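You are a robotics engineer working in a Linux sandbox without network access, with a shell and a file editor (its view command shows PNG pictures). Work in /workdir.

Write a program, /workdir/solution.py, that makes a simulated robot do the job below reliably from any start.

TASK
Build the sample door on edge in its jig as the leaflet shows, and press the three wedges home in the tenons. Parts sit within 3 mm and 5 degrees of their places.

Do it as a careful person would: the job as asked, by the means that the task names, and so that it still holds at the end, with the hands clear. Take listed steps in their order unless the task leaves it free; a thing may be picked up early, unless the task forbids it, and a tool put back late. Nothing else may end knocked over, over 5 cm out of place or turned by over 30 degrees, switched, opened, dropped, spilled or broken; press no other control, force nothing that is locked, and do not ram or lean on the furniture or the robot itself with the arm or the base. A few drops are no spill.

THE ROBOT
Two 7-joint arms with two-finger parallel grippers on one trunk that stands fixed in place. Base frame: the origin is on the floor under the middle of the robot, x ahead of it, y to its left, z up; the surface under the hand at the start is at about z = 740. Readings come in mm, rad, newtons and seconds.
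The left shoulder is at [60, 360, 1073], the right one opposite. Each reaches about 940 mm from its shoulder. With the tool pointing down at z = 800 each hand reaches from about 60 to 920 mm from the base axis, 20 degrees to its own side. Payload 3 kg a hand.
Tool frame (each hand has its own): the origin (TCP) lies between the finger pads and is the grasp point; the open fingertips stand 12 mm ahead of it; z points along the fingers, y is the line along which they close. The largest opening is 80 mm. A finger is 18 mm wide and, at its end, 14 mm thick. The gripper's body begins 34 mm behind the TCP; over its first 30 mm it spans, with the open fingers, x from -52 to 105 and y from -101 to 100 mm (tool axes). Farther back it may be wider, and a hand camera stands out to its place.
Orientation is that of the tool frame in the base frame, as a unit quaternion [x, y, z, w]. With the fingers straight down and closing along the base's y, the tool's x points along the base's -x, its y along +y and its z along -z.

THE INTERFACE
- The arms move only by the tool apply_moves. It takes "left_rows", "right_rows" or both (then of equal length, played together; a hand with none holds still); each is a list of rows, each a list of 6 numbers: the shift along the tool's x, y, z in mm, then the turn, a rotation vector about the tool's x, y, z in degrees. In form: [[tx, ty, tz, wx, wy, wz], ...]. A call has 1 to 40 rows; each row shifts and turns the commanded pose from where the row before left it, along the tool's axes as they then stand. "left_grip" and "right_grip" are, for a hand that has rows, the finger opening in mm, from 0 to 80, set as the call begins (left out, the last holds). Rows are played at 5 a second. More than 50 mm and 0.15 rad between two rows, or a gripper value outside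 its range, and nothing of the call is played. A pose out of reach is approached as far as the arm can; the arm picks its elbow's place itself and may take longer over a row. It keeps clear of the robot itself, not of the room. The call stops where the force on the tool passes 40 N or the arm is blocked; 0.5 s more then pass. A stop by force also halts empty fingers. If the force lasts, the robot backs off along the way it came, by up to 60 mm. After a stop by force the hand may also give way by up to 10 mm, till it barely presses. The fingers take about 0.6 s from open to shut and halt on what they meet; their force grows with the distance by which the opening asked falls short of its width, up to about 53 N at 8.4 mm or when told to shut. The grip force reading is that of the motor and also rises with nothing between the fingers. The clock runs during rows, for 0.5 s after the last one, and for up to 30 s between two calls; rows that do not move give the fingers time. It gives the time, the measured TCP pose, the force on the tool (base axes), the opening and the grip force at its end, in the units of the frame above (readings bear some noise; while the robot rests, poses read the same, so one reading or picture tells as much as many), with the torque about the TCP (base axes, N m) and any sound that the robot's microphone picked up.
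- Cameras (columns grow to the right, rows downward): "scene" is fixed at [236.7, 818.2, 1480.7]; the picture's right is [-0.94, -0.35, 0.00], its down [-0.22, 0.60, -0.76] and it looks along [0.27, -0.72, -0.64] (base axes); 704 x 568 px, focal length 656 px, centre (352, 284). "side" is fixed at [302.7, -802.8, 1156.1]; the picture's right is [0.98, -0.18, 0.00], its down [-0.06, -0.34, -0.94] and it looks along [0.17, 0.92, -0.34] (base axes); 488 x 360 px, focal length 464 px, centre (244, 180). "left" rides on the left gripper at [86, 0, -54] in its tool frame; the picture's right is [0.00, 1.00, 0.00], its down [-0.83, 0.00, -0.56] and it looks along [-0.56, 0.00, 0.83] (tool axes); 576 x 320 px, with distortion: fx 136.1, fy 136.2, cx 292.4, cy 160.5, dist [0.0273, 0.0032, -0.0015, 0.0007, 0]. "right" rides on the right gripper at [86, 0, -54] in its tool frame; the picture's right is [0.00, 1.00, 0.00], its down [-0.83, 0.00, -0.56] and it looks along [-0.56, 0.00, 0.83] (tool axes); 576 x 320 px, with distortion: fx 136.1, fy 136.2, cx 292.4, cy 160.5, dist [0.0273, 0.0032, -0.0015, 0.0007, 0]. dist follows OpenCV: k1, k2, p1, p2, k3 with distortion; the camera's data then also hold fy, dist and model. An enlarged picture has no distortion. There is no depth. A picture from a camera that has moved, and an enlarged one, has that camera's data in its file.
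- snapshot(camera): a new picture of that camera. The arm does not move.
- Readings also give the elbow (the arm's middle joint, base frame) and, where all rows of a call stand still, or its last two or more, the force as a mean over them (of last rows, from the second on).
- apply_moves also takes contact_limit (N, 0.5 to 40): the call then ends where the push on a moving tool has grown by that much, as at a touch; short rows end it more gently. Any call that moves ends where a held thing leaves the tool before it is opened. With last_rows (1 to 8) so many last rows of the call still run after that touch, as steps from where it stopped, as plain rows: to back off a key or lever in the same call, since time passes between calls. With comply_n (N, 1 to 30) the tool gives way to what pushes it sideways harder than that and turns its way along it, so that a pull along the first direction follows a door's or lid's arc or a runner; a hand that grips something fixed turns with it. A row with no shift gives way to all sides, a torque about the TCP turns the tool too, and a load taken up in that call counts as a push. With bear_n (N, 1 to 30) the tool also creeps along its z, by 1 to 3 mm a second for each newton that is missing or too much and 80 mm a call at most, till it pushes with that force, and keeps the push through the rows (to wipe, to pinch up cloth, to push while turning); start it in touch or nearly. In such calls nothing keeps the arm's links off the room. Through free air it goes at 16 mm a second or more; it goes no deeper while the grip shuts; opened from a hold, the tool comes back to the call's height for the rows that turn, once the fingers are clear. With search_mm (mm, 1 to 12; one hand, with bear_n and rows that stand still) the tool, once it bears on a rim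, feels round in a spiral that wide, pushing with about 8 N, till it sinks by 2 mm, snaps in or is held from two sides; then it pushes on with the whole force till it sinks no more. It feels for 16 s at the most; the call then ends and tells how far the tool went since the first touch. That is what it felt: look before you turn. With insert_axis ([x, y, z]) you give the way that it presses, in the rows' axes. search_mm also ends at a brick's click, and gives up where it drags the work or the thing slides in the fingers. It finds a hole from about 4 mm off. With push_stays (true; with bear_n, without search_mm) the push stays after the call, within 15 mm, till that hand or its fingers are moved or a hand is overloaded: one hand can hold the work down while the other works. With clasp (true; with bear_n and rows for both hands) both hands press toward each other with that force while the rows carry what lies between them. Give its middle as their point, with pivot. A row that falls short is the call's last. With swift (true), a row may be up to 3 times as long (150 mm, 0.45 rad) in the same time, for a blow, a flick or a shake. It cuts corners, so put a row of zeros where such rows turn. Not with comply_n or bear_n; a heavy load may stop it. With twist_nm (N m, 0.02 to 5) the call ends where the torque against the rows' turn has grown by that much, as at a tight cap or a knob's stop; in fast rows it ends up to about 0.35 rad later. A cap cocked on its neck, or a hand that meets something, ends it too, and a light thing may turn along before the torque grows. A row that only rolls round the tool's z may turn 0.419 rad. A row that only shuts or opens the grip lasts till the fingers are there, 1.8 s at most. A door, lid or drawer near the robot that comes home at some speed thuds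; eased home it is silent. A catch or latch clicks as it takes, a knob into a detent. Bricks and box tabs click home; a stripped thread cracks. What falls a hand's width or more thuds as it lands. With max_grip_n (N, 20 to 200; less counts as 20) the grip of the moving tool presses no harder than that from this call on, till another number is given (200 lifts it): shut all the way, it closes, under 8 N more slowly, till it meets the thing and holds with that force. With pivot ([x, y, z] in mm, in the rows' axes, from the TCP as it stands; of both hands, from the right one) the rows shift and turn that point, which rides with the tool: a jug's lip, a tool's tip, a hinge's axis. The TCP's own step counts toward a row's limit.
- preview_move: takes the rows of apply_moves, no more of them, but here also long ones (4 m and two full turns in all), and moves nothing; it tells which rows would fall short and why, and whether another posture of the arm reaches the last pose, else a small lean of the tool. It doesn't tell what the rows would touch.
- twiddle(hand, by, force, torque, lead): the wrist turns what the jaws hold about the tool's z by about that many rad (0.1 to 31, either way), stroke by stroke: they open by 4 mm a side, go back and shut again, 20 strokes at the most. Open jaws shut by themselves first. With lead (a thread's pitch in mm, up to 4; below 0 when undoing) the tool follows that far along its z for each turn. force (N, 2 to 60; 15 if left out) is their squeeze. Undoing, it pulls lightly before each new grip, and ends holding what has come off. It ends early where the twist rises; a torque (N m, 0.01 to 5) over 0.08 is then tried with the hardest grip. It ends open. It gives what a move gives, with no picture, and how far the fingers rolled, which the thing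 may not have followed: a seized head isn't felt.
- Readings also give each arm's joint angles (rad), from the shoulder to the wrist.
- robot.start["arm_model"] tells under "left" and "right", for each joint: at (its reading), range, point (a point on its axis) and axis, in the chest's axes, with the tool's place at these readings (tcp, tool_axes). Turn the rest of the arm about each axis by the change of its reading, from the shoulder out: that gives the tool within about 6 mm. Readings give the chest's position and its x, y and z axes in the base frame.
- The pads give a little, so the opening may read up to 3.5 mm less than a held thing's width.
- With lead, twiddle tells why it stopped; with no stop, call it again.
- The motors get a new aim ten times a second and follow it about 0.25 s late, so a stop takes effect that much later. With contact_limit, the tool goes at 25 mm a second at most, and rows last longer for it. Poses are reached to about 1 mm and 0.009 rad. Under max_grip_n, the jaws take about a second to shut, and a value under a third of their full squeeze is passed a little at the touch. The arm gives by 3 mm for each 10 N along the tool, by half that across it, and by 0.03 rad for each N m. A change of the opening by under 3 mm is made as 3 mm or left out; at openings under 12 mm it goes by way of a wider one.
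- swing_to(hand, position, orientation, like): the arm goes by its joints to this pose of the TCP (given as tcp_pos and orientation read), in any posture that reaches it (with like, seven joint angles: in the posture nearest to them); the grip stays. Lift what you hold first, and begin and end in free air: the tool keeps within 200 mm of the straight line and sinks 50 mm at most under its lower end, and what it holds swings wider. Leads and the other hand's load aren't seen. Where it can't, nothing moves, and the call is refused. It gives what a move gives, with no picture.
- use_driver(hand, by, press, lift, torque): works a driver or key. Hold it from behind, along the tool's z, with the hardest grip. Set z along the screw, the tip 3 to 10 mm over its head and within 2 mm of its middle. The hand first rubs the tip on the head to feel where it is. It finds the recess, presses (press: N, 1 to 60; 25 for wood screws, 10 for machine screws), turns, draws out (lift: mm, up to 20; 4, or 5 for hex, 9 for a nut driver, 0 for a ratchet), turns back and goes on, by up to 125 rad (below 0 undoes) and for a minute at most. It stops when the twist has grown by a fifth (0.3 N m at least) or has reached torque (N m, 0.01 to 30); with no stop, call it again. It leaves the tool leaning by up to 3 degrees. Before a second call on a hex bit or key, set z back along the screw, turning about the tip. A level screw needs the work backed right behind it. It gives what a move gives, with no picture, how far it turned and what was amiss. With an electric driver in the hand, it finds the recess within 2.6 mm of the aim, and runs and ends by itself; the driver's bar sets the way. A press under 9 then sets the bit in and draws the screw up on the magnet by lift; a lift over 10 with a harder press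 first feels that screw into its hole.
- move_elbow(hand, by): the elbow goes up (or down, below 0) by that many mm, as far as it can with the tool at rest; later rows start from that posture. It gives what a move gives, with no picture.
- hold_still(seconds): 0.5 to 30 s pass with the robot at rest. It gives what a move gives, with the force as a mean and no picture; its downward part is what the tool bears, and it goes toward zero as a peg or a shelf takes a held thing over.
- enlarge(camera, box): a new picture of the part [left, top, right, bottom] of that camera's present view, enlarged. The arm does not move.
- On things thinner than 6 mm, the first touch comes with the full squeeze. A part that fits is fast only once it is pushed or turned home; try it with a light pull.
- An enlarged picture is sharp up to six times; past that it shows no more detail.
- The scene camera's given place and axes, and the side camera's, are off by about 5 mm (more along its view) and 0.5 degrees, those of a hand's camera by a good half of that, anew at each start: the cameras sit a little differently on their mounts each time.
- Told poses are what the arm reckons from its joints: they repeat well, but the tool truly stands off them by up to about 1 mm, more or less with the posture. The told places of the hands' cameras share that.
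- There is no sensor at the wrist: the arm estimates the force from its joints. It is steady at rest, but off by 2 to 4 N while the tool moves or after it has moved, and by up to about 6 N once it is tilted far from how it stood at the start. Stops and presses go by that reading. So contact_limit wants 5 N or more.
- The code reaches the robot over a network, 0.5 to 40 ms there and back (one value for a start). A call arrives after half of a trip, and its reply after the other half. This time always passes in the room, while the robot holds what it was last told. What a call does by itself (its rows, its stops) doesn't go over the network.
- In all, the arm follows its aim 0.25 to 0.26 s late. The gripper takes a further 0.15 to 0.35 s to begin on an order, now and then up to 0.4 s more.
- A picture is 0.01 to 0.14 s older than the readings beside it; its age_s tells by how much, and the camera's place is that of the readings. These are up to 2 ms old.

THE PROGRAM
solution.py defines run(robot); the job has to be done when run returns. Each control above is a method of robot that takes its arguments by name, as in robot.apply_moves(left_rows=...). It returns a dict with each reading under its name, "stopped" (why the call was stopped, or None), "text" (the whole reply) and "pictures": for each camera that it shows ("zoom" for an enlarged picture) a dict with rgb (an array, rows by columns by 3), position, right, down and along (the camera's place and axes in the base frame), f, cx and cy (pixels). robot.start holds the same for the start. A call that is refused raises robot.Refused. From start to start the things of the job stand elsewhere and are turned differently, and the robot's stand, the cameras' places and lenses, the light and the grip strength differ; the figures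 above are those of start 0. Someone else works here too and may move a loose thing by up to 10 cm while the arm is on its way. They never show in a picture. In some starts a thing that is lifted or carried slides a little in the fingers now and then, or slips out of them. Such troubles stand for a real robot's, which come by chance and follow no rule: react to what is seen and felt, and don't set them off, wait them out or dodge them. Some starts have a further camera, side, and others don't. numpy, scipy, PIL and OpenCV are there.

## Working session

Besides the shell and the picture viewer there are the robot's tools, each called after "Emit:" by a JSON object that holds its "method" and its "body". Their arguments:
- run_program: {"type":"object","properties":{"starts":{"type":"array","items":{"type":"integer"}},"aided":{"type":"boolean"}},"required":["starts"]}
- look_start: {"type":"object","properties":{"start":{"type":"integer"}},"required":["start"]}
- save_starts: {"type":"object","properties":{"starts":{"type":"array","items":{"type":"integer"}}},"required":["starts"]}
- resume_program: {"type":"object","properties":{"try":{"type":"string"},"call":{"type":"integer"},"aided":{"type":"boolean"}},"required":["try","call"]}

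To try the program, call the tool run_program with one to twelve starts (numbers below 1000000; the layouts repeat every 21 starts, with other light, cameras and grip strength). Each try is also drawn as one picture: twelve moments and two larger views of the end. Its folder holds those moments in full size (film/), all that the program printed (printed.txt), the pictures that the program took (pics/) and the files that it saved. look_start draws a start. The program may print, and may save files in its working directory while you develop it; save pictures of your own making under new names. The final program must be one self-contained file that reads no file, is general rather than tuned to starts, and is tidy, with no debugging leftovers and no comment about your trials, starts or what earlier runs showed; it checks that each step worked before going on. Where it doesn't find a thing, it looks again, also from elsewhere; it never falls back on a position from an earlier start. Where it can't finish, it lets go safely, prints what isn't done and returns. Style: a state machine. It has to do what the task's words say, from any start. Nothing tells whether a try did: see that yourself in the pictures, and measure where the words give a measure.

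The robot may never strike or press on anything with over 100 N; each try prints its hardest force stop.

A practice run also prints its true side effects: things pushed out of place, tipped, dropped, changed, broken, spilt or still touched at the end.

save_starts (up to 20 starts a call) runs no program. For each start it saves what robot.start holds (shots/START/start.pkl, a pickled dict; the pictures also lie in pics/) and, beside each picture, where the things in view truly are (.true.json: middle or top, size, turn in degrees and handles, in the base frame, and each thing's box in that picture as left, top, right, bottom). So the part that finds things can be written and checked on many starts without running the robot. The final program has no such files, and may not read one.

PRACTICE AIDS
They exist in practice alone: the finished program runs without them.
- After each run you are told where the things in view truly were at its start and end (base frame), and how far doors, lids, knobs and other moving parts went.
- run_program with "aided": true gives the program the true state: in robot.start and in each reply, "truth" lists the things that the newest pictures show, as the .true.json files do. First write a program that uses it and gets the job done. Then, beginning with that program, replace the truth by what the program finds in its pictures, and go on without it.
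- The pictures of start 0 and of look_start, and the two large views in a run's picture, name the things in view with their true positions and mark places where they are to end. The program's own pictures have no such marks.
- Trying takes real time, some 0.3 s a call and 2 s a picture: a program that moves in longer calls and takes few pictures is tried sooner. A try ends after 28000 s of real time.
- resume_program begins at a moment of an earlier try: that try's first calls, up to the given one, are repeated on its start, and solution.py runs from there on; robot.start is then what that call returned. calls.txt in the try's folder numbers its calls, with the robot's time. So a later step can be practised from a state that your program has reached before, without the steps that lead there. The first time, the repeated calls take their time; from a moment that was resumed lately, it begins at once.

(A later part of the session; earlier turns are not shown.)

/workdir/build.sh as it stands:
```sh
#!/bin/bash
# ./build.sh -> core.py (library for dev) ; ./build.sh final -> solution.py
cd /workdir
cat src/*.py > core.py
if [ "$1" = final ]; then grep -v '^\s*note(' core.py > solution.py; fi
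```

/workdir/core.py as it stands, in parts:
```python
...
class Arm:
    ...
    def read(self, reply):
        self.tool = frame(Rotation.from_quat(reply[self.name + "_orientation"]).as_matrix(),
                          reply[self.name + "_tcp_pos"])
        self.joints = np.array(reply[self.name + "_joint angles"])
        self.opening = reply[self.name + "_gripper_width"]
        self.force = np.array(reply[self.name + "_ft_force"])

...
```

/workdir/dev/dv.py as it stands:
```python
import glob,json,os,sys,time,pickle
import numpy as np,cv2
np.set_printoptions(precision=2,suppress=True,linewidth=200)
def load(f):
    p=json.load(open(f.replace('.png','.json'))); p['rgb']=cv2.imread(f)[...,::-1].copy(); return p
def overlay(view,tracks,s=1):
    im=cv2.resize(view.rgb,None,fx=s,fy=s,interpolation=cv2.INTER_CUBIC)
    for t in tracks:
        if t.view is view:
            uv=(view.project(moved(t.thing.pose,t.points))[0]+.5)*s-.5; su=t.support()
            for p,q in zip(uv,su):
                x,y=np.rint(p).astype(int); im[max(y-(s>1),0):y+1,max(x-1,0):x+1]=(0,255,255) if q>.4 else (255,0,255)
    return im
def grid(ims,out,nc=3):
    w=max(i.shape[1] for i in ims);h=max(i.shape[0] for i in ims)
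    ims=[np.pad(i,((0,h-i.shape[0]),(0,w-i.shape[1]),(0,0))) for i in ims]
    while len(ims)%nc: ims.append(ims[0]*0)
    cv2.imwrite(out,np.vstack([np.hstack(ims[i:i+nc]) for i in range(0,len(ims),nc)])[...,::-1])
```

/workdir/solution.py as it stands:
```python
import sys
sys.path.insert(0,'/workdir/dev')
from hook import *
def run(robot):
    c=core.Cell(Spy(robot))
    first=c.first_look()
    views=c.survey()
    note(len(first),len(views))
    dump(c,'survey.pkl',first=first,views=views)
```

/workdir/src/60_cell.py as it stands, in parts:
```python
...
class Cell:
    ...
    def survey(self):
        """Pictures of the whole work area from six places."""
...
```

Emit:
{"method": "run_program", "body": {"starts": [1,8]}}

```text
start 1: the program ran to its end; ended at 35 s after 44 calls; force stops 0; side effects: none; picture: runs/007_start1/film.png
truly, at the start (base frame, mm): hinge stile middle [538.0, 11.0, 758.0], turned -94.0 degrees; lock stile middle [432.0, 118.0, 758.0], turned 82.0 degrees; end rail middle [536.0, 159.0, 800.0], turned -100.0 degrees; lock rail middle [572.0, -107.0, 758.0], turned -176.0 degrees; end rail middle [853.0, 265.0, 751.0], turned 37.0 degrees; red door board middle [501.0, -330.0, 767.0], turned -90.0 degrees; red door board middle [633.0, -330.0, 767.0], turned -90.0 degrees; white door board middle [589.0, -330.0, 767.0], turned -90.0 degrees; white door board middle [721.0, -330.0, 767.0], turned -90.0 degrees; red door board middle [545.0, -330.0, 767.0], turned -90.0 degrees; red door board middle [677.0, -330.0, 767.0], turned -90.0 degrees; tenon wedge middle [568.0, 375.0, 763.0], turned -90.0 degrees; tenon wedge middle [616.0, 375.0, 763.0], turned -90.0 degrees; tenon wedge middle [664.0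, 375.0, 763.0], turned -90.0 degrees; mitred side middle [621.0, -583.0, 751.0], turned 0.0 degrees; leaflet middle [871.0, -53.0, 873.0], turned -93.0 degrees
truly, at the end (base frame, mm): hinge stile middle [538.0, 11.0, 758.0], turned -94.0 degrees; lock stile middle [432.0, 118.0, 758.0], turned 82.0 degrees; end rail middle [536.0, 159.0, 800.0], turned -100.0 degrees; lock rail middle [572.0, -107.0, 758.0], turned -176.0 degrees; end rail middle [853.0, 265.0, 751.0], turned 37.0 degrees; red door board middle [501.0, -330.0, 767.0], turned -90.0 degrees; red door board middle [633.0, -330.0, 767.0], turned -90.0 degrees; white door board middle [589.0, -330.0, 767.0], turned -90.0 degrees; white door board middle [721.0, -330.0, 767.0], turned -90.0 degrees; red door board middle [545.0, -330.0, 767.0], turned -90.0 degrees; red door board middle [677.0, -330.0, 767.0], turned -90.0 degrees; tenon wedge middle [568.0, 375.0, 763.0], turned -90.0 degrees; tenon wedge middle [616.0, 375.0, 763.0], turned -90.0 degrees; tenon wedge middle [664.0, 375.0, 763.0], turned -90.0 degrees; mitred side middle [621.0, -583.0, 751.0], turned 0.0 degrees; mitred side middle [621.0, -647.0, 751.0], turned 180.0 degrees

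start 8: the program ran to its end; ended at 34 s after 46 calls; force stops 0; side effects: none; picture: runs/007_start8/film.png
truly, at the start (base frame, mm): hinge stile middle [348.0, 9.0, 758.0], turned 85.0 degrees; lock stile middle [291.0, -30.0, 758.0], turned -90.0 degrees; end rail middle [319.0, 113.0, 758.0], turned -124.0 degrees; lock rail middle [432.0, -94.0, 784.0], turned -52.0 degrees; end rail middle [233.0, 368.0, 758.0], turned 171.0 degrees; red door board middle [301.0, -330.0, 767.0], turned -90.0 degrees; red door board middle [433.0, -330.0, 767.0], turned -90.0 degrees; white door board middle [389.0, -330.0, 767.0], turned -90.0 degrees; white door board middle [521.0, -330.0, 767.0], turned -90.0 degrees; red door board middle [345.0, -330.0, 767.0], turned -90.0 degrees; red door board middle [477.0, -330.0, 767.0], turned -90.0 degrees; tenon wedge middle [368.0, 375.0, 763.0], turned -90.0 degrees; tenon wedge middle [416.0, 375.0, 763.0], turned -90.0 degrees; tenon wedge middle [464.0, 375.0, 763.0], turned -90.0 degrees; leaflet middle [690.0, -30.0, 873.0], turned -90.0 degrees; mitred side middle [421.0, -583.0, 751.0], turned 0.0 degrees
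truly, at the end (base frame, mm): hinge stile middle [348.0, 9.0, 758.0], turned 85.0 degrees; lock stile middle [291.0, -30.0, 758.0], turned -90.0 degrees; end rail middle [319.0, 113.0, 758.0], turned -124.0 degrees; lock rail middle [432.0, -94.0, 784.0], turned -52.0 degrees; end rail middle [233.0, 368.0, 758.0], turned 171.0 degrees; red door board middle [301.0, -330.0, 767.0], turned -90.0 degrees; red door board middle [433.0, -330.0, 767.0], turned -90.0 degrees; white door board middle [389.0, -330.0, 767.0], turned -90.0 degrees; white door board middle [521.0, -330.0, 767.0], turned -90.0 degrees; red door board middle [345.0, -330.0, 767.0], turned -90.0 degrees; red door board middle [477.0, -330.0, 767.0], turned -90.0 degrees; tenon wedge middle [368.0, 375.0, 763.0], turned -90.0 degrees; tenon wedge middle [416.0, 375.0, 763.0], turned -90.0 degrees; tenon wedge middle [464.0, 375.0, 763.0], turned -90.0 degrees; mitred side middle [421.0, -583.0, 751.0], turned 0.0 degrees; mitred side middle [421.0, -647.0, 751.0], turned -180.0 degrees
```

```bash
cd /workdir; for d in $(ls -d runs/*|tail -2); do echo $d; cat $d/log.txt; tail -3 $d/printed.txt; ls -la --time-style=full-iso $d/log.txt $d/solution.py; done; du -sh runs; df -h . | tail -1
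```

```text
runs/007_start1
[12 7s r11 c5] bench 0.68 [650. -35. 740.] leaflet 0.90 [779. -47. 740.]
[44 35s r34 c8] 8 24
-rw-r--r-- 1 agent agent  94 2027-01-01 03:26:52.017349703 +0000 runs/007_start1/log.txt
-rw-r--r-- 1 agent agent 235 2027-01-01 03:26:16.736272498 +0000 runs/007_start1/solution.py
runs/007_start8
[12 7s r11 c4] bench 0.79 [455. -30. 740.] leaflet 0.89 [598. -29. 740.]
[46 34s r36 c7] 8 24
-rw-r--r-- 1 agent agent  94 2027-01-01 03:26:54.061349789 +0000 runs/007_start8/log.txt
-rw-r--r-- 1 agent agent 235 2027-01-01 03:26:17.524359821 +0000 runs/007_start8/solution.py
113M	runs
/dev/vda        252G  1.6G   80G   2% /
```

```bash
cd /workdir; cat > dev/t2.py <<'E'
exec(open('dev/dv.py').read())
sys.path.insert(0,'.'); from core import *
d=pickle.load(open(sys.argv[1]+'/survey.pkl','rb'))
grid([cv2.resize(v.rgb,None,fx=.6,fy=.6,interpolation=cv2.INTER_AREA) for v in d['first']+d['views']],'pics/m0.png',4)
print([round(v.f) for v in d['first']+d['views']])
E
python3 dev/t2.py runs/007_start1
```

```text
[314, 308, 317, 308, 324, 312, 321, 312, 305, 300, 305, 300, 332, 326, 336, 326, 419, 420, 418, 414, 350, 341, 348, 341, 354, 350, 355, 349, 386, 378, 387, 379]
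```

View /workdir/pics/m0.png

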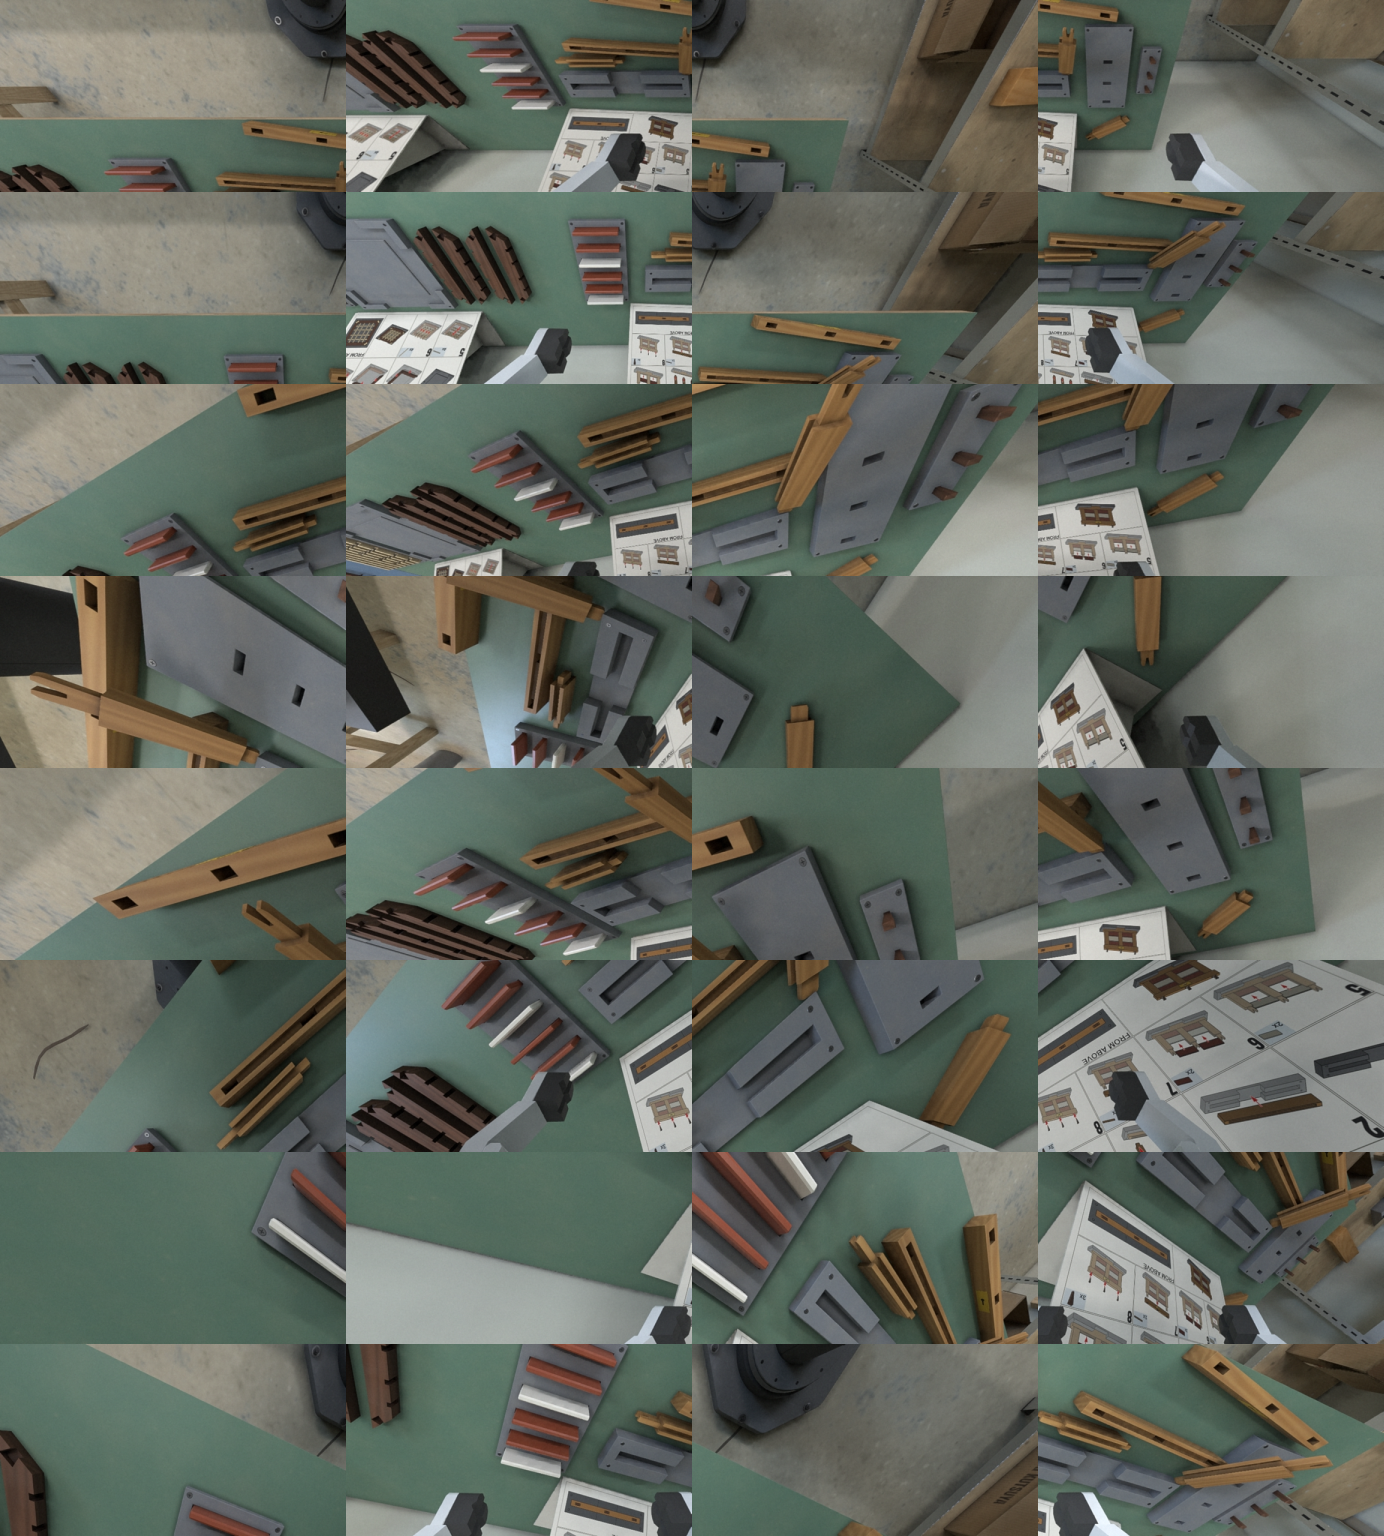

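```bash
cd /workdir && ls && wc -l src/* dev/* && cat build.sh && cat solution.py
```

```text
build.sh
core.py
dev
pics
runs
shots
solution.py
src
start0
     17 src/00_head.py
    215 src/10_geometry.py
     97 src/20_models.py
    240 src/30_vision.py
    153 src/40_arm.py
     85 src/50_finding.py
    204 src/60_cell.py
      0 dev/D.json
      0 dev/__pycache__
     20 dev/colors.py
     37 dev/dims.py
     30 dev/dims2.py
     18 dev/dv.py
     26 dev/hook.py
     12 dev/mont.py
     20 dev/ortho.py
     33 dev/pmodels.py
     15 dev/state.pkl
     11 dev/t1.py
      5 dev/t2.py
     32 dev/xlib.py
   1270 totalwc: dev/__pycache__: Is a directory
```

```bash
cd /workdir && cat src/00_head.py src/10_geometry.py src/20_models.py
```

```text
"""Build the sample door on edge in its jig and press the three wedges home.

The parts are known solids.  They are found by carving a voxel volume out of hand-camera
pictures and are then placed exactly by fitting their edges.  A state machine follows the
leaflet: hinge stile, three rails, red, white and red boards, lock stile, wedges.

Units are mm and rad unless a name says degrees.  Poses are 4 x 4 matrices; a twist is a
shift followed by a rotation vector.
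"""
import itertools

import cv2
import numpy as np
from scipy import ndimage
from scipy.spatial import ConvexHull
from scipy.spatial.transform import Rotation


# ---------------------------------------------------------------- poses and solids

X, Y, Z = np.eye(3)


def unit(v):
    v = np.asarray(v, float)
    return v / np.maximum(np.linalg.norm(v, axis=-1, keepdims=True), 1e-12)


def frame(axes=None, place=(0, 0, 0)):
    pose = np.eye(4)
    if axes is not None:
        pose[:3, :3] = axes
    pose[:3, 3] = place
    return pose


def shift(x=0.0, y=0.0, z=0.0):
    return frame(None, (x, y, z))


def rotation(vector):
    return cv2.Rodrigues(np.array(vector, float))[0]


def rotation_vector(axes):
    return Rotation.from_matrix(axes).as_rotvec()


def turn(axis, degrees):
    return frame(rotation(np.asarray(axis) * np.radians(degrees)))


def inverse(pose):
    return frame(pose[:3, :3].T, -pose[:3, :3].T @ pose[:3, 3])


def moved(pose, points):
    return np.asarray(points, float) @ pose[:3, :3].T + pose[:3, 3]


def raised(pose, height):
    return shift(z=height) @ pose


def from_twist(twist):
    return frame(rotation(twist[3:]), twist[:3])


def to_twist(pose):
    return np.r_[pose[:3, 3], rotation_vector(pose[:3, :3])]


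def adjoint(pose):
    """Maps a small twist in the pose's own axes to one about the base's origin."""
    out = np.zeros((6, 6))
    out[:3, :3] = out[3:, 3:] = pose[:3, :3]
    out[:3, 3:] = np.cross(pose[:3, 3], pose[:3, :3].T).T
    return out


def apart(a, b):
    """Distance in mm and angle in degrees between two poses."""
    cosine = (np.trace(a[:3, :3].T @ b[:3, :3]) - 1) / 2
    return np.linalg.norm(a[:3, 3] - b[:3, 3]), np.degrees(np.arccos(np.clip(cosine, -1, 1)))


def between(a, b, step, degrees):
    """Poses along the straight way from a (left out) to b."""
    distance, angle = apart(a, b)
    count = int(max(1, np.ceil(distance / step), np.ceil(angle / degrees)))
    spin = rotation_vector(a[:3, :3].T @ b[:3, :3])
    return [frame(a[:3, :3] @ rotation(spin * t), a[:3, 3] + (b[:3, 3] - a[:3, 3]) * t)
            for t in np.arange(1, count + 1) / count]


def block(x0, x1, y0, y1, z0, z1):
    return np.array(list(itertools.product((x0, x1), (y0, y1), (z0, z1))), float)


def loft(*levels):
    """Corners of stacked rectangles, each given as z, x0, x1, half its depth in y."""
    return np.array([(x, y, z) for z, x0, x1, half in levels
                     for x in (x0, x1) for y in (-half, half)], float)


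def mirrored(pieces, axis):
    flip = np.where(np.arange(3) == axis, -1, 1)
    return list(pieces) + [piece * flip for piece in pieces]


def as_box(corners, pose=None):
    """A box as one row: middle, half sizes, axes."""
    pose = np.eye(4) if pose is None else pose
    low, high = corners.min(0), corners.max(0)
    return np.r_[moved(pose, (low + high) / 2), (high - low) / 2, pose[:3, :3].ravel()]


def moved_boxes(pose, boxes):
    axes = pose[:3, :3] @ boxes[:, 6:].reshape(-1, 3, 3)
    return np.hstack([moved(pose, boxes[:, :3]), boxes[:, 3:6], axes.reshape(-1, 9)])


def rod_box(a, b, radius):
    """A box round the line from a to b."""
    along = unit(b - a)
    side = unit(np.cross(along, Z if abs(along[2]) < 0.9 else X))
    return np.r_[(a + b) / 2, radius, radius, np.linalg.norm(b - a) / 2,
                 np.column_stack([side, np.cross(along, side), along]).ravel()]


def box_gaps(first, second, far=60.0):
    """Lower bounds of the gaps between two sets of boxes, up to far; below 0 they overlap."""
    gaps = np.full((len(first), len(second)), far)
    axes_a, axes_b = first[:, 6:].reshape(-1, 3, 3), second[:, 6:].reshape(-1, 3, 3)
    reach_a = np.einsum("nij,nj->ni", np.abs(axes_a), first[:, 3:6])
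    reach_b = np.einsum("nij,nj->ni", np.abs(axes_b), second[:, 3:6])
    offset = second[None, :, :3] - first[:, None, :3]
    i, j = np.nonzero((np.abs(offset) - reach_a[:, None] - reach_b[None]).max(2) < far)
    if len(i):
        back = axes_a[i].transpose(0, 2, 1)
        rel, t = back @ axes_b[j], (back @ offset[i, j, :, None])[..., 0]
        mag, a, b = np.abs(rel), first[i, 3:6], second[j, 3:6]
        face_a = np.abs(t) - a - (mag @ b[..., None])[..., 0]
        face_b = np.abs((t[:, None] @ rel)[:, 0]) - b - (a[:, None] @ mag)[:, 0]
        u, v = [1, 2, 0], [2, 0, 1]
        edge = (np.abs(t[:, v, None] * rel[:, u] - t[:, u, None] * rel[:, v])
                - a[:, u, None] * mag[:, v] - a[:, v, None] * mag[:, u]
                - b[:, None, u] * mag[:, :, v] - b[:, None, v] * mag[:, :, u])
        length = np.sqrt(np.maximum(1 - rel ** 2, 1e-9))
        edge = np.where(length > 0.05, edge / length, -1e9).max((1, 2))
        gaps[i, j] = np.minimum(far, np.max([face_a.max(1), face_b.max(1), edge], axis=0))
    return gaps


def rays_into_boxes(origin, rays, boxes):
    """How far each ray goes until it enters one of the boxes."""
    if not len(boxes):
        return np.full(len(rays), np.inf)
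    axes = boxes[:, 6:].reshape(-1, 3, 3)
    start = np.einsum("ki,kij->jk", origin - boxes[:, :3], axes)
    enter, leave = -np.inf, np.inf
    for j in range(3):
        rate = axes[:, :, j] @ rays.T
        rate = 1 / np.where(np.abs(rate) < 1e-9, 1e-9, rate)
        middle, spread = -start[j, :, None] * rate, boxes[:, 3 + j, None] * np.abs(rate)
        enter, leave = np.maximum(enter, middle - spread), np.minimum(leave, middle + spread)
    return np.where((enter < leave) & (enter > 0), enter, np.inf).min(0)


class Shape:
    """A solid made of convex pieces, with points along its edges and boxes round it."""

    def __init__(self, pieces, colour, boxes=None, lines=(), spacing=5.0):
        self.pieces, self.colour = pieces, colour
        corners = np.vstack(pieces)
        self.low, self.high = corners.min(0), corners.max(0)
        self.corners = block(*np.column_stack([self.low, self.high]).ravel())
        self.boxes = np.array([as_box(corners)] if boxes is None else boxes)
        faces, segments = zip(*map(self.faces_and_edges, pieces))
        most = max(map(len, faces))
        self.planes = np.array([np.vstack([f] + [f[:1]] * (most - len(f))) for f in faces])
        points, tangents = self.along_edges(sum(segments, []), spacing)
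        keep = self.on_crease(points, tangents)
        self.points, self.tangents = points[keep], tangents[keep]
        if len(lines):
            points, tangents = self.along_edges(np.asarray(lines, float), spacing)
            self.points = np.vstack([self.points, points])
            self.tangents = np.vstack([self.tangents, tangents])

    @staticmethod
    def faces_and_edges(corners):
        hull = ConvexHull(corners)
        edges = [corners[sorted(set(hull.simplices[i]) & set(hull.simplices[j]))]
                 for i, near in enumerate(hull.neighbors) for j in near
                 if i < j and hull.equations[i, :3] @ hull.equations[j, :3] < 0.999]
        return np.unique(hull.equations.round(6), axis=0), edges

    @staticmethod
    def along_edges(segments, spacing):
        points, tangents = [], []
        for a, b in segments:
            length = np.linalg.norm(b - a)
            if length > 2.5:
                count = int(max(length / spacing, min(length / 2, 8), 1))
                points.append(a + np.outer((np.arange(count) + 0.5) / count, b - a))
                tangents.append(np.tile((b - a) / length, (count, 1)))
        points, tangents = np.vstack(points), np.vstack(tangents)
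        first = np.sort(np.unique(points.round(1), axis=0, return_index=True)[1])
        return points[first], tangents[first]

    def on_crease(self, points, tangents):
        """True where the solid does not simply lie on one side of the point, or all round it."""
        u = unit(np.cross(tangents, (0.31, 0.57, 0.76)))
        v = np.cross(tangents, u)
        count = sum(self.outside(points + 0.2 * (np.cos(a) * u + np.sin(a) * v)) < 0
                    for a in np.arange(24) * np.pi / 12)
        return (np.abs(count - 12) > 1) & (count < 23)

    def outside(self, points):
        """Roughly how far the points lie outside the solid; below 0 they are inside."""
        return (self.planes[..., :3] @ points.T + self.planes[..., 3:]).max(1).min(0)

    def cast(self, origin, rays):
        """How far each ray goes until it enters the solid."""
        rate = (self.planes[..., :3] @ rays.T).astype(np.float32)
        height = (self.planes[..., :3] @ origin + self.planes[..., 3]).astype(np.float32)
        rate[rate == 0] = 1e-9
        way = -height[..., None] / rate
        enter = np.where(rate < 0, way, 0).max(1)
        leave = np.where(rate > 0, way, np.inf).min(1)
        return np.where(enter < leave, enter, np.inf).min(0)


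# ---------------------------------------------------------------- the kit, the bench and the hand
# A part's x runs along the door, its y through the door and its z upward, as it sits when built.

PITCH, SLOT, GROOVE = 132.0, 4.9, 6.0       # between rails; half width and depth of the grooves
JIG_FLOOR, STILE_HALF = 8.0, 18.0
RAIL_HALF, SHOULDER_LOW, SHOULDER_HIGH, FORK_DEPTH = 88.5, -69.5, 50.5, 18.0
BOARD_HALF, WEDGE_HALF = 21.7, 19.0


def jig_shape():
    walls = mirrored(mirrored([block(45, 180, 11.5, 40, JIG_FLOOR, 26)], 1)
                     + [block(160.7, 180, -11.5, 11.5, JIG_FLOOR, 26)], 0)
    pieces = [block(-180, 180, -40, 40, 0, JIG_FLOOR)] + walls
    return Shape(pieces, "grey", [as_box(piece) for piece in pieces], spacing=7)


def stand_shape(half_x, half_y, height, slots=()):
    rims = [[(x + a * 5, b * 11.6, height), (x + c * 5, d * 11.6, height)] for x in slots
            for a, b, c, d in ((-1, -1, 1, -1), (1, -1, 1, 1), (1, 1, -1, 1), (-1, 1, -1, -1))]
    return Shape([block(-half_x, half_x, -half_y, half_y, 0, height)], "grey", lines=rims, spacing=7)


def stile_shape(through):
    """The hinge stile is grooved on top; the lock stile underneath, and its mortises go through."""
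    low, high = (GROOVE - 18, 18) if through else (-18, 18 - GROOVE)
    core = [block(11.5, PITCH - 11.5, -SLOT, SLOT, low, high),
            block(PITCH + 11.5, 144.4, -SLOT, SLOT, low, high), block(144.4, 160, -SLOT, SLOT, -18, 18)]
    floor = [] if through else [block(-160, 160, -SLOT, SLOT, -18, -3)]
    cheeks = mirrored([block(-160, 160, SLOT, 11, -18, 18)], 1)
    return Shape(cheeks + mirrored(core, 0) + floor, "wood", spacing=7)


def rail_shape(both_grooves):
    """An end rail is grooved on its +x side, the lock rail on both sides."""
    root = RAIL_HALF - FORK_DEPTH
    pieces = mirrored([block(-18, 18, SLOT, 11, SHOULDER_LOW, SHOULDER_HIGH)], 1) + [
        block(-18 + GROOVE * both_grooves, 18 - GROOVE, -SLOT, SLOT, SHOULDER_LOW, SHOULDER_HIGH),
        loft((SHOULDER_LOW, -11, 11, 4.5), (-85.5, -11, 11, 4.5), (-RAIL_HALF, -9.2, 9.2, 4.5)),
        block(-11, 11, -4.5, 4.5, SHOULDER_HIGH, root)]
    pieces += mirrored([loft((root, 2.2, 11, 4.5), (84.6, 4.2, 11, 4.5), (RAIL_HALF, 4.75, 9, 4.5))], 0)
    boxes = [as_box(block(-18, 18, -11, 11, SHOULDER_LOW, SHOULDER_HIGH)),
             as_box(block(-11, 11, -4.5, 4.5, -RAIL_HALF, RAIL_HALF))]
    return Shape(pieces, "wood", boxes)


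def board_shape(colour):
    face = block(-51.2, 51.2, -4.5, 4.5, 2.3 - BOARD_HALF, BOARD_HALF - 2.3)
    return Shape([np.vstack([face, block(-53.4, 53.4, -2.3, 2.3, -BOARD_HALF, BOARD_HALF)])], colour)


def leaflet_shape():
    """The leaning sheet and its prop; the origin is the middle of its foot, x leads away from the reader."""
    run, rise, depth, half = 133.0, 265.0, 193.0, 210.0
    sheet = np.array([(x + dx, y, z) for x, z in ((0, 0), (run, rise)) for dx in (0, 1) for y in (-half, half)])
    lean = turn(Y, np.degrees(np.arctan2(run, rise)))
    boxes = [as_box(block(0, 12, -half, half, 0, np.hypot(run, rise)), lean),
             as_box(block(20, depth, -half, half, 0, 4)),
             as_box(block(run - 60, depth - 25, -half, half, 0, 110)),
             as_box(block(run - 20, run + 35, -half, half, 110, 220))]
    return Shape([sheet], "white", boxes, spacing=10)


SHAPES = {"hinge stile": stile_shape(False), "lock stile": stile_shape(True),
          "end rail": rail_shape(False), "lock rail": rail_shape(True),
          "red board": board_shape("red"), "white board": board_shape("white"),
          "wedge": Shape([loft((-WEDGE_HALF, -2.1, 2.1, 4.3), (WEDGE_HALF, -6.95, 6.95, 4.3))], "brown", spacing=3),
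          "jig": jig_shape(), "rail stand": stand_shape(130, 58, 24, (-35, 35, 105)),
          "wedge stand": stand_shape(75, 25, 16), "board rack": stand_shape(131, 68, 16),
          "leaflet": leaflet_shape()}

# The fixtures are screwed to the bench.  Its frame lies under the jig's middle, x across the jig.
FIXTURES = {"jig": turn(Z, 90), "rail stand": shift(-45, 290), "wedge stand": shift(-40, 405),
            "board rack": shift(-45, -300)}
BENCH_TOP = block(-255, 345, -1500, 480, -40, 0)
SURROUNDINGS = np.array([as_box(BENCH_TOP), as_box(block(375, 500, -1500, 1500, -700, 1500)),
                         as_box(block(-255, 345, -1500, -530, 0, 35)),
                         as_box(block(110, 345, -1500, -640, 0, 280)),
                         as_box(block(-255, 500, 720, 1500, -700, 1500))])
WORK_AREA = block(-345, 375, -530, 560, 0, 0)
RACK_SLOTS = [shift(44 * i - 110, 0, 5 + BOARD_HALF) @ turn(Z, 90) for i in range(6)]
WEDGE_SLOTS = [shift(48 * i - 48, 0, 4 + WEDGE_HALF) @ turn(Z, 90) for i in range(3)]

# The hand in its tool frame: body, flange, wrist, side box, camera and the camera's stalk.
HAND_BODY = np.array([as_box(block(-21, 21, -103, 103, -110, -34)), as_box(block(-33, 33, -33, 33, -110, -91)),
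                      as_box(block(-46, 46, -103, 103, -155, -109)), as_box(block(-50, 50, -50, 50, -295, -155)),
                      as_box(block(-54, -27, -17, 17, -85, -45)),
                      as_box(block(-13.5, 13.5, -14, 14, -14, 13), shift(92.5, 0, -66) @ turn(Y, -34)),
                      rod_box(np.array([85.0, 0, -72]), np.array([25.0, 0, -99]), 7)])


def hand_boxes(opening):
    half = opening / 2
    finger = [block(-9.3, 9.3, half, half + 14.7, -6, 12), block(-10, 10, half + 7, half + 20, -16, -6),
              block(-11, 11, half + 10, half + 26.5, -34, -16)]
    return np.vstack([[as_box(piece) for piece in mirrored(finger, 1)], HAND_BODY])
```

```bash
cd /workdir && cat src/30_vision.py
```

```text
# ---------------------------------------------------------------- pictures and edge fitting

# Middle and half range of each colour, as warmth log(r / b) and greenness log(g / sqrt(r b)).
COLOURS = {"green": (0.0, 0.25, 0.22, 0.12), "grey": (0.0, 0.0, 0.25, 0.09),
           "wood": (1.15, 0.13, 0.75, 0.17), "red": (0.85, -0.2, 0.45, 0.13),
           "brown": (0.65, -0.06, 0.38, 0.1), "white": (0.1, 0.01, 0.22, 0.08)}
BENCH_GREENNESS = 0.19
ARM_ERROR = np.array([0.6, 0.6, 0.6, 0.0012, 0.0012, 0.0012])
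MOUNT_ERROR = np.array([3.0, 3.0, 3.0, 0.006, 0.006, 0.006])
FREE = np.array([30.0, 30.0, 30.0, 0.3, 0.3, 0.3])


class Posed:
    """Anything with a pose that a fit may change."""

    def __init__(self, pose=None):
        self.pose = np.eye(4) if pose is None else pose


class Thing(Posed):
    def __init__(self, name, shape, pose=None):
        super().__init__(pose)
        self.name, self.shape = name, shape

    def boxes(self, pose=None):
        return moved_boxes(self.pose if pose is None else pose, self.shape.boxes)

    def cast(self, origin, rays):
        """How far each ray goes until it enters the thing."""
        way = rays_into_boxes(origin, rays, self.boxes())
        near = np.isfinite(way)
        if near.any():
            way[near] = self.shape.cast(moved(inverse(self.pose), origin), rays[near] @ self.pose[:3, :3])
        return way


def tints(rgb):
    """Warmth, greenness and brightness of each pixel."""
    r, g, b = np.moveaxis(np.log(cv2.GaussianBlur(rgb.astype(np.float32), (0, 0), 0.8) + 2), -1, 0)
    return r - b, g - (r + b) / 2, np.exp(g)


class Camera(Posed):
    """A camera's lens and colour cast and, as its pose, the error of its mount."""

    def __init__(self, name, picture):
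        super().__init__()
        self.name, self.cast, self.light = name, (0.0, 0.0), 90.0
        self.size = np.array(picture["rgb"].shape[1::-1])
        self.lens = np.array([[picture["f"], 0, picture["cx"]],
                              [0, picture.get("fy", picture["f"]), picture["cy"]], [0, 0, 1]], float)
        self.distortion = np.array(picture.get("dist", np.zeros(5)), float)
        self.balance([picture["rgb"]])

    def balance(self, pictures):
        """Take the green bench as the measure of colour and brightness."""
        warmth, green, light = np.hstack([np.reshape(tints(rgb), (3, -1)) for rgb in pictures])
        bench = (green > 0.12) & (np.abs(warmth) < 0.35) & (light > 30)
        if bench.mean() > 0.02:
            self.cast = np.median(warmth[bench]), np.median(green[bench]) - BENCH_GREENNESS
            self.light = np.median(light[bench])

    def pixels(self, local):
        """Where points, given in the camera's frame, lie in its whole picture."""
        slopes = np.clip(local[:, :2] / np.maximum(local[:, 2:], 1), -3, 3)
        return cv2.projectPoints(np.column_stack([slopes, np.ones(len(local))]), np.zeros(3), np.zeros(3),
                                 self.lens, self.distortion)[0][:, 0]


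class View:
    """An enlarged picture.  Its station is the arm's error, shared by pictures from one place."""

    def __init__(self, picture, camera, station, blockers):
        axes = np.column_stack([picture["right"], picture["down"], picture["along"]])
        self.told = frame(Rotation.from_matrix(axes).as_matrix(), picture["position"])
        self.camera, self.station, self.blockers = camera, station, blockers
        self.f, self.centre = picture["f"], np.array([picture["cx"], picture["cy"]]) - 0.5
        self.rgb = np.asarray(picture["rgb"])
        self.size = np.array(self.rgb.shape[1::-1])
        self.masks = {}

    @property
    def pose(self):
        return self.told @ self.station.pose @ self.camera.pose

    def project(self, points):
        local = moved(inverse(self.pose), points)
        depth = local[..., 2]
        return local[..., :2] / np.maximum(depth, 1)[..., None] * self.f + self.centre, depth

    def holds(self, pixels, depth, margin=0):
        return (depth > 25) & (pixels >= margin).all(-1) & (pixels < self.size - 1 - margin).all(-1)

    def rays(self, pixels):
        local = np.column_stack([(pixels - self.centre) / self.f, np.ones(len(pixels))])
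        return unit(local) @ self.pose[:3, :3].T

    def mask(self, colour):
        """Per pixel: 2 where it has that colour, 0 where not, 1 where it is too dark to tell."""
        if colour not in self.masks:
            warmth, green, light = tints(self.rgb)
            w, g, w_range, g_range = COLOURS[colour]
            has = ((np.abs(warmth - self.camera.cast[0] - w) < w_range)
                   & (np.abs(green - self.camera.cast[1] - g) < g_range))
            if colour == "white":
                has &= light > 1.25 * self.camera.light
            self.masks[colour] = np.where(has, 2, self.rgb.max(2) < 28).astype(np.uint8)
        return self.masks[colour]

    def coloured(self, colour, pixels):
        at = np.clip(np.rint(pixels), 0, self.size - 1).astype(int)
        return self.mask(colour)[at[..., 1], at[..., 0]] / 2

    def unhidden(self, points, others):
        """True where neither the robot nor one of the other things hides the point."""
        eye = self.pose[:3, 3]
        rays, way = unit(points - eye), np.linalg.norm(points - eye, axis=1)
        clear = rays_into_boxes(eye, rays, self.blockers) > way
        for other in others:
            clear &= other.cast(eye, rays) > way - 1.0
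        return clear


class Track:
    """The picture's edges that lie within reach (mm) of a thing's visible edges."""

    PEAKS = 5

    def __init__(self, view, thing, others, reach):
        self.view, self.thing = view, thing
        shape, eye = thing.shape, view.pose[:3, 3]
        points = moved(thing.pose, shape.points)
        pixels, depth = view.project(points)
        along = view.project(points + shape.tangents @ thing.pose[:3, :3].T)[0] - pixels
        scale = view.f / np.maximum(depth, 1)
        keep = np.flatnonzero(view.holds(pixels, depth, 4) & (np.linalg.norm(along, axis=1) > 0.25 * scale))
        if len(keep):
            way = np.linalg.norm(points[keep] - eye, axis=1)
            keep = keep[thing.cast(eye, unit(points[keep] - eye)) > way - 0.4]
        if len(keep):
            keep = keep[view.unhidden(points[keep], [other for other in others if other is not thing])]
        self.count = len(keep)
        if self.count:
            self.points, self.start, self.scale = shape.points[keep], pixels[keep], scale[keep]
            along = unit(along[keep])
            self.normal = along[:, ::-1] * (1, -1)
            self.offsets, self.strength = self.find_peaks(along, reach)
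            self.weigh_outline()

    def find_peaks(self, along, reach):
        half = int(np.clip(reach * np.median(self.scale), 3, 45)) + 2
        steps = np.arange(-half, half + 1)
        line = self.start[:, None] + steps[:, None] * self.normal[:, None]
        profile = sum(cv2.remap(self.view.rgb, (line + k * along[:, None]).astype(np.float32), None,
                                cv2.INTER_LINEAR, borderMode=cv2.BORDER_REPLICATE).astype(np.float32)
                      for k in (-2, -1, 0, 1, 2)) / 5
        slope = np.linalg.norm(profile[:, 2:] - profile[:, :-2], axis=2)
        light = np.linalg.norm(profile[:, 2:] + profile[:, :-2], axis=2) / 2
        before, here, after = slope[:, :-2], slope[:, 1:-1], slope[:, 2:]
        contrast = np.where((here > before) & (here >= after), here / (light[:, 1:-1] + 40), 0)
        offsets = steps[2:-2] + 0.5 * (before - after) / np.minimum(before - 2 * here + after, -1e-6)
        best = np.argsort(-contrast, axis=1)[:, :self.PEAKS]
        contrast = np.take_along_axis(contrast, best, 1)
        offsets = np.clip(np.take_along_axis(offsets, best, 1), -half, half)
        return offsets, contrast ** 2 / (contrast ** 2 + 0.07 ** 2)

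    def weigh_outline(self):
        """An edge counts for less where the thing's colour is missing on its side of it."""
        view, eye = self.view, self.view.pose[:3, 3]
        found = self.start[:, None] + self.offsets[..., None] * self.normal[:, None]
        for side in (-2.5, 2.5):
            solid = np.isfinite(self.thing.cast(eye, view.rays(self.start + side * self.normal)))
            has = view.coloured(self.thing.shape.colour, found + side * self.normal[:, None])
            self.strength = self.strength * np.where(solid[:, None], 0.3 + 0.7 * has, 1)

    def misses(self):
        """Pixels from the thing's edges, as they now lie, to the edges that were found."""
        now = self.view.project(moved(self.thing.pose, self.points))[0]
        return self.offsets - ((now - self.start) * self.normal).sum(1)[:, None]

    def support(self):
        """From 0 to 1 for each edge point: how well the picture bears it out."""
        width = np.hypot(0.8, 0.4 * self.scale)[:, None]
        return (self.strength * np.exp(-0.5 * (self.misses() / width) ** 2)).max(1)

    def equations(self, blur):
        """Rates of the misses for a twist of the thing about the origin, the misses, their weights."""
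        camera, points = self.view.pose, moved(self.thing.pose, self.points)
        local = moved(inverse(camera), points)
        rate = np.column_stack([self.normal, -(self.normal * local[:, :2]).sum(1) / local[:, 2]])
        rate = rate * (self.view.f / local[:, 2:]) @ camera[:3, :3].T
        misses, width = self.misses(), np.hypot(0.7, blur * self.scale)
        votes = self.strength * np.exp(-0.5 * (misses / width[:, None]) ** 2)
        total = votes.sum(1)
        miss = (votes * misses).sum(1) / np.maximum(total, 1e-9)
        weight = total / (total + 0.15) / (6 * (0.5 + (max(blur, 0.3) * self.scale) ** 2))
        return np.hstack([rate, np.cross(points, rate)]), miss, weight


def fit(views, things, priors, others=(), reaches=(5.0, 1.5)):
    """Move whatever has a prior, {posed: (pose, spread)}, until the things' edges match the views.

    Things, cameras and stations may have priors.  Returns the tracks and each one's covariance.
    """
    slots = {posed: slice(6 * i, 6 * i + 6) for i, posed in enumerate(priors)}
    hiding = list(things) + [other for other in others if other not in things]
    for reach in reaches:
        tracks = [Track(view, thing, hiding, reach) for view in views for thing in things]
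        tracks = [track for track in tracks if track.count]
        for blur in np.geomspace(0.6 * reach, max(0.12 * reach, 0.2), 7):
            normal, right = np.zeros((6 * len(slots),) * 2), np.zeros(6 * len(slots))
            for posed, (pose, spread) in priors.items():
                normal[slots[posed], slots[posed]] += np.diag(spread ** -2.0)
                right[slots[posed]] += to_twist(inverse(posed.pose) @ pose) / spread ** 2
            for track in tracks:
                view = track.view
                rates, miss, weight = track.equations(blur)
                square, pull = rates.T @ (rates * weight[:, None]), rates.T @ (miss * weight)
                parts = [(slots[posed], sign * adjoint(pose)) for posed, sign, pose in (
                    (track.thing, 1, track.thing.pose), (view.camera, -1, view.pose),
                    (view.station, -1, view.told @ view.station.pose)) if posed in slots]
                for rows, a in parts:
                    right[rows] += a.T @ pull
                    for columns, b in parts:
                        normal[rows, columns] += a.T @ square @ b
            step = np.linalg.solve(normal, right)
            for posed, slot in slots.items():
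                posed.pose = posed.pose @ from_twist(step[slot])
    covariance = np.linalg.inv(normal)
    return tracks, {posed: covariance[slot, slot] for posed, slot in slots.items()}


def supports(tracks, thing):
    return np.concatenate([track.support() for track in tracks if track.thing is thing] + [np.zeros(0)])


def station_priors(views):
    return {view.station: (np.eye(4), ARM_ERROR) for view in views}
```

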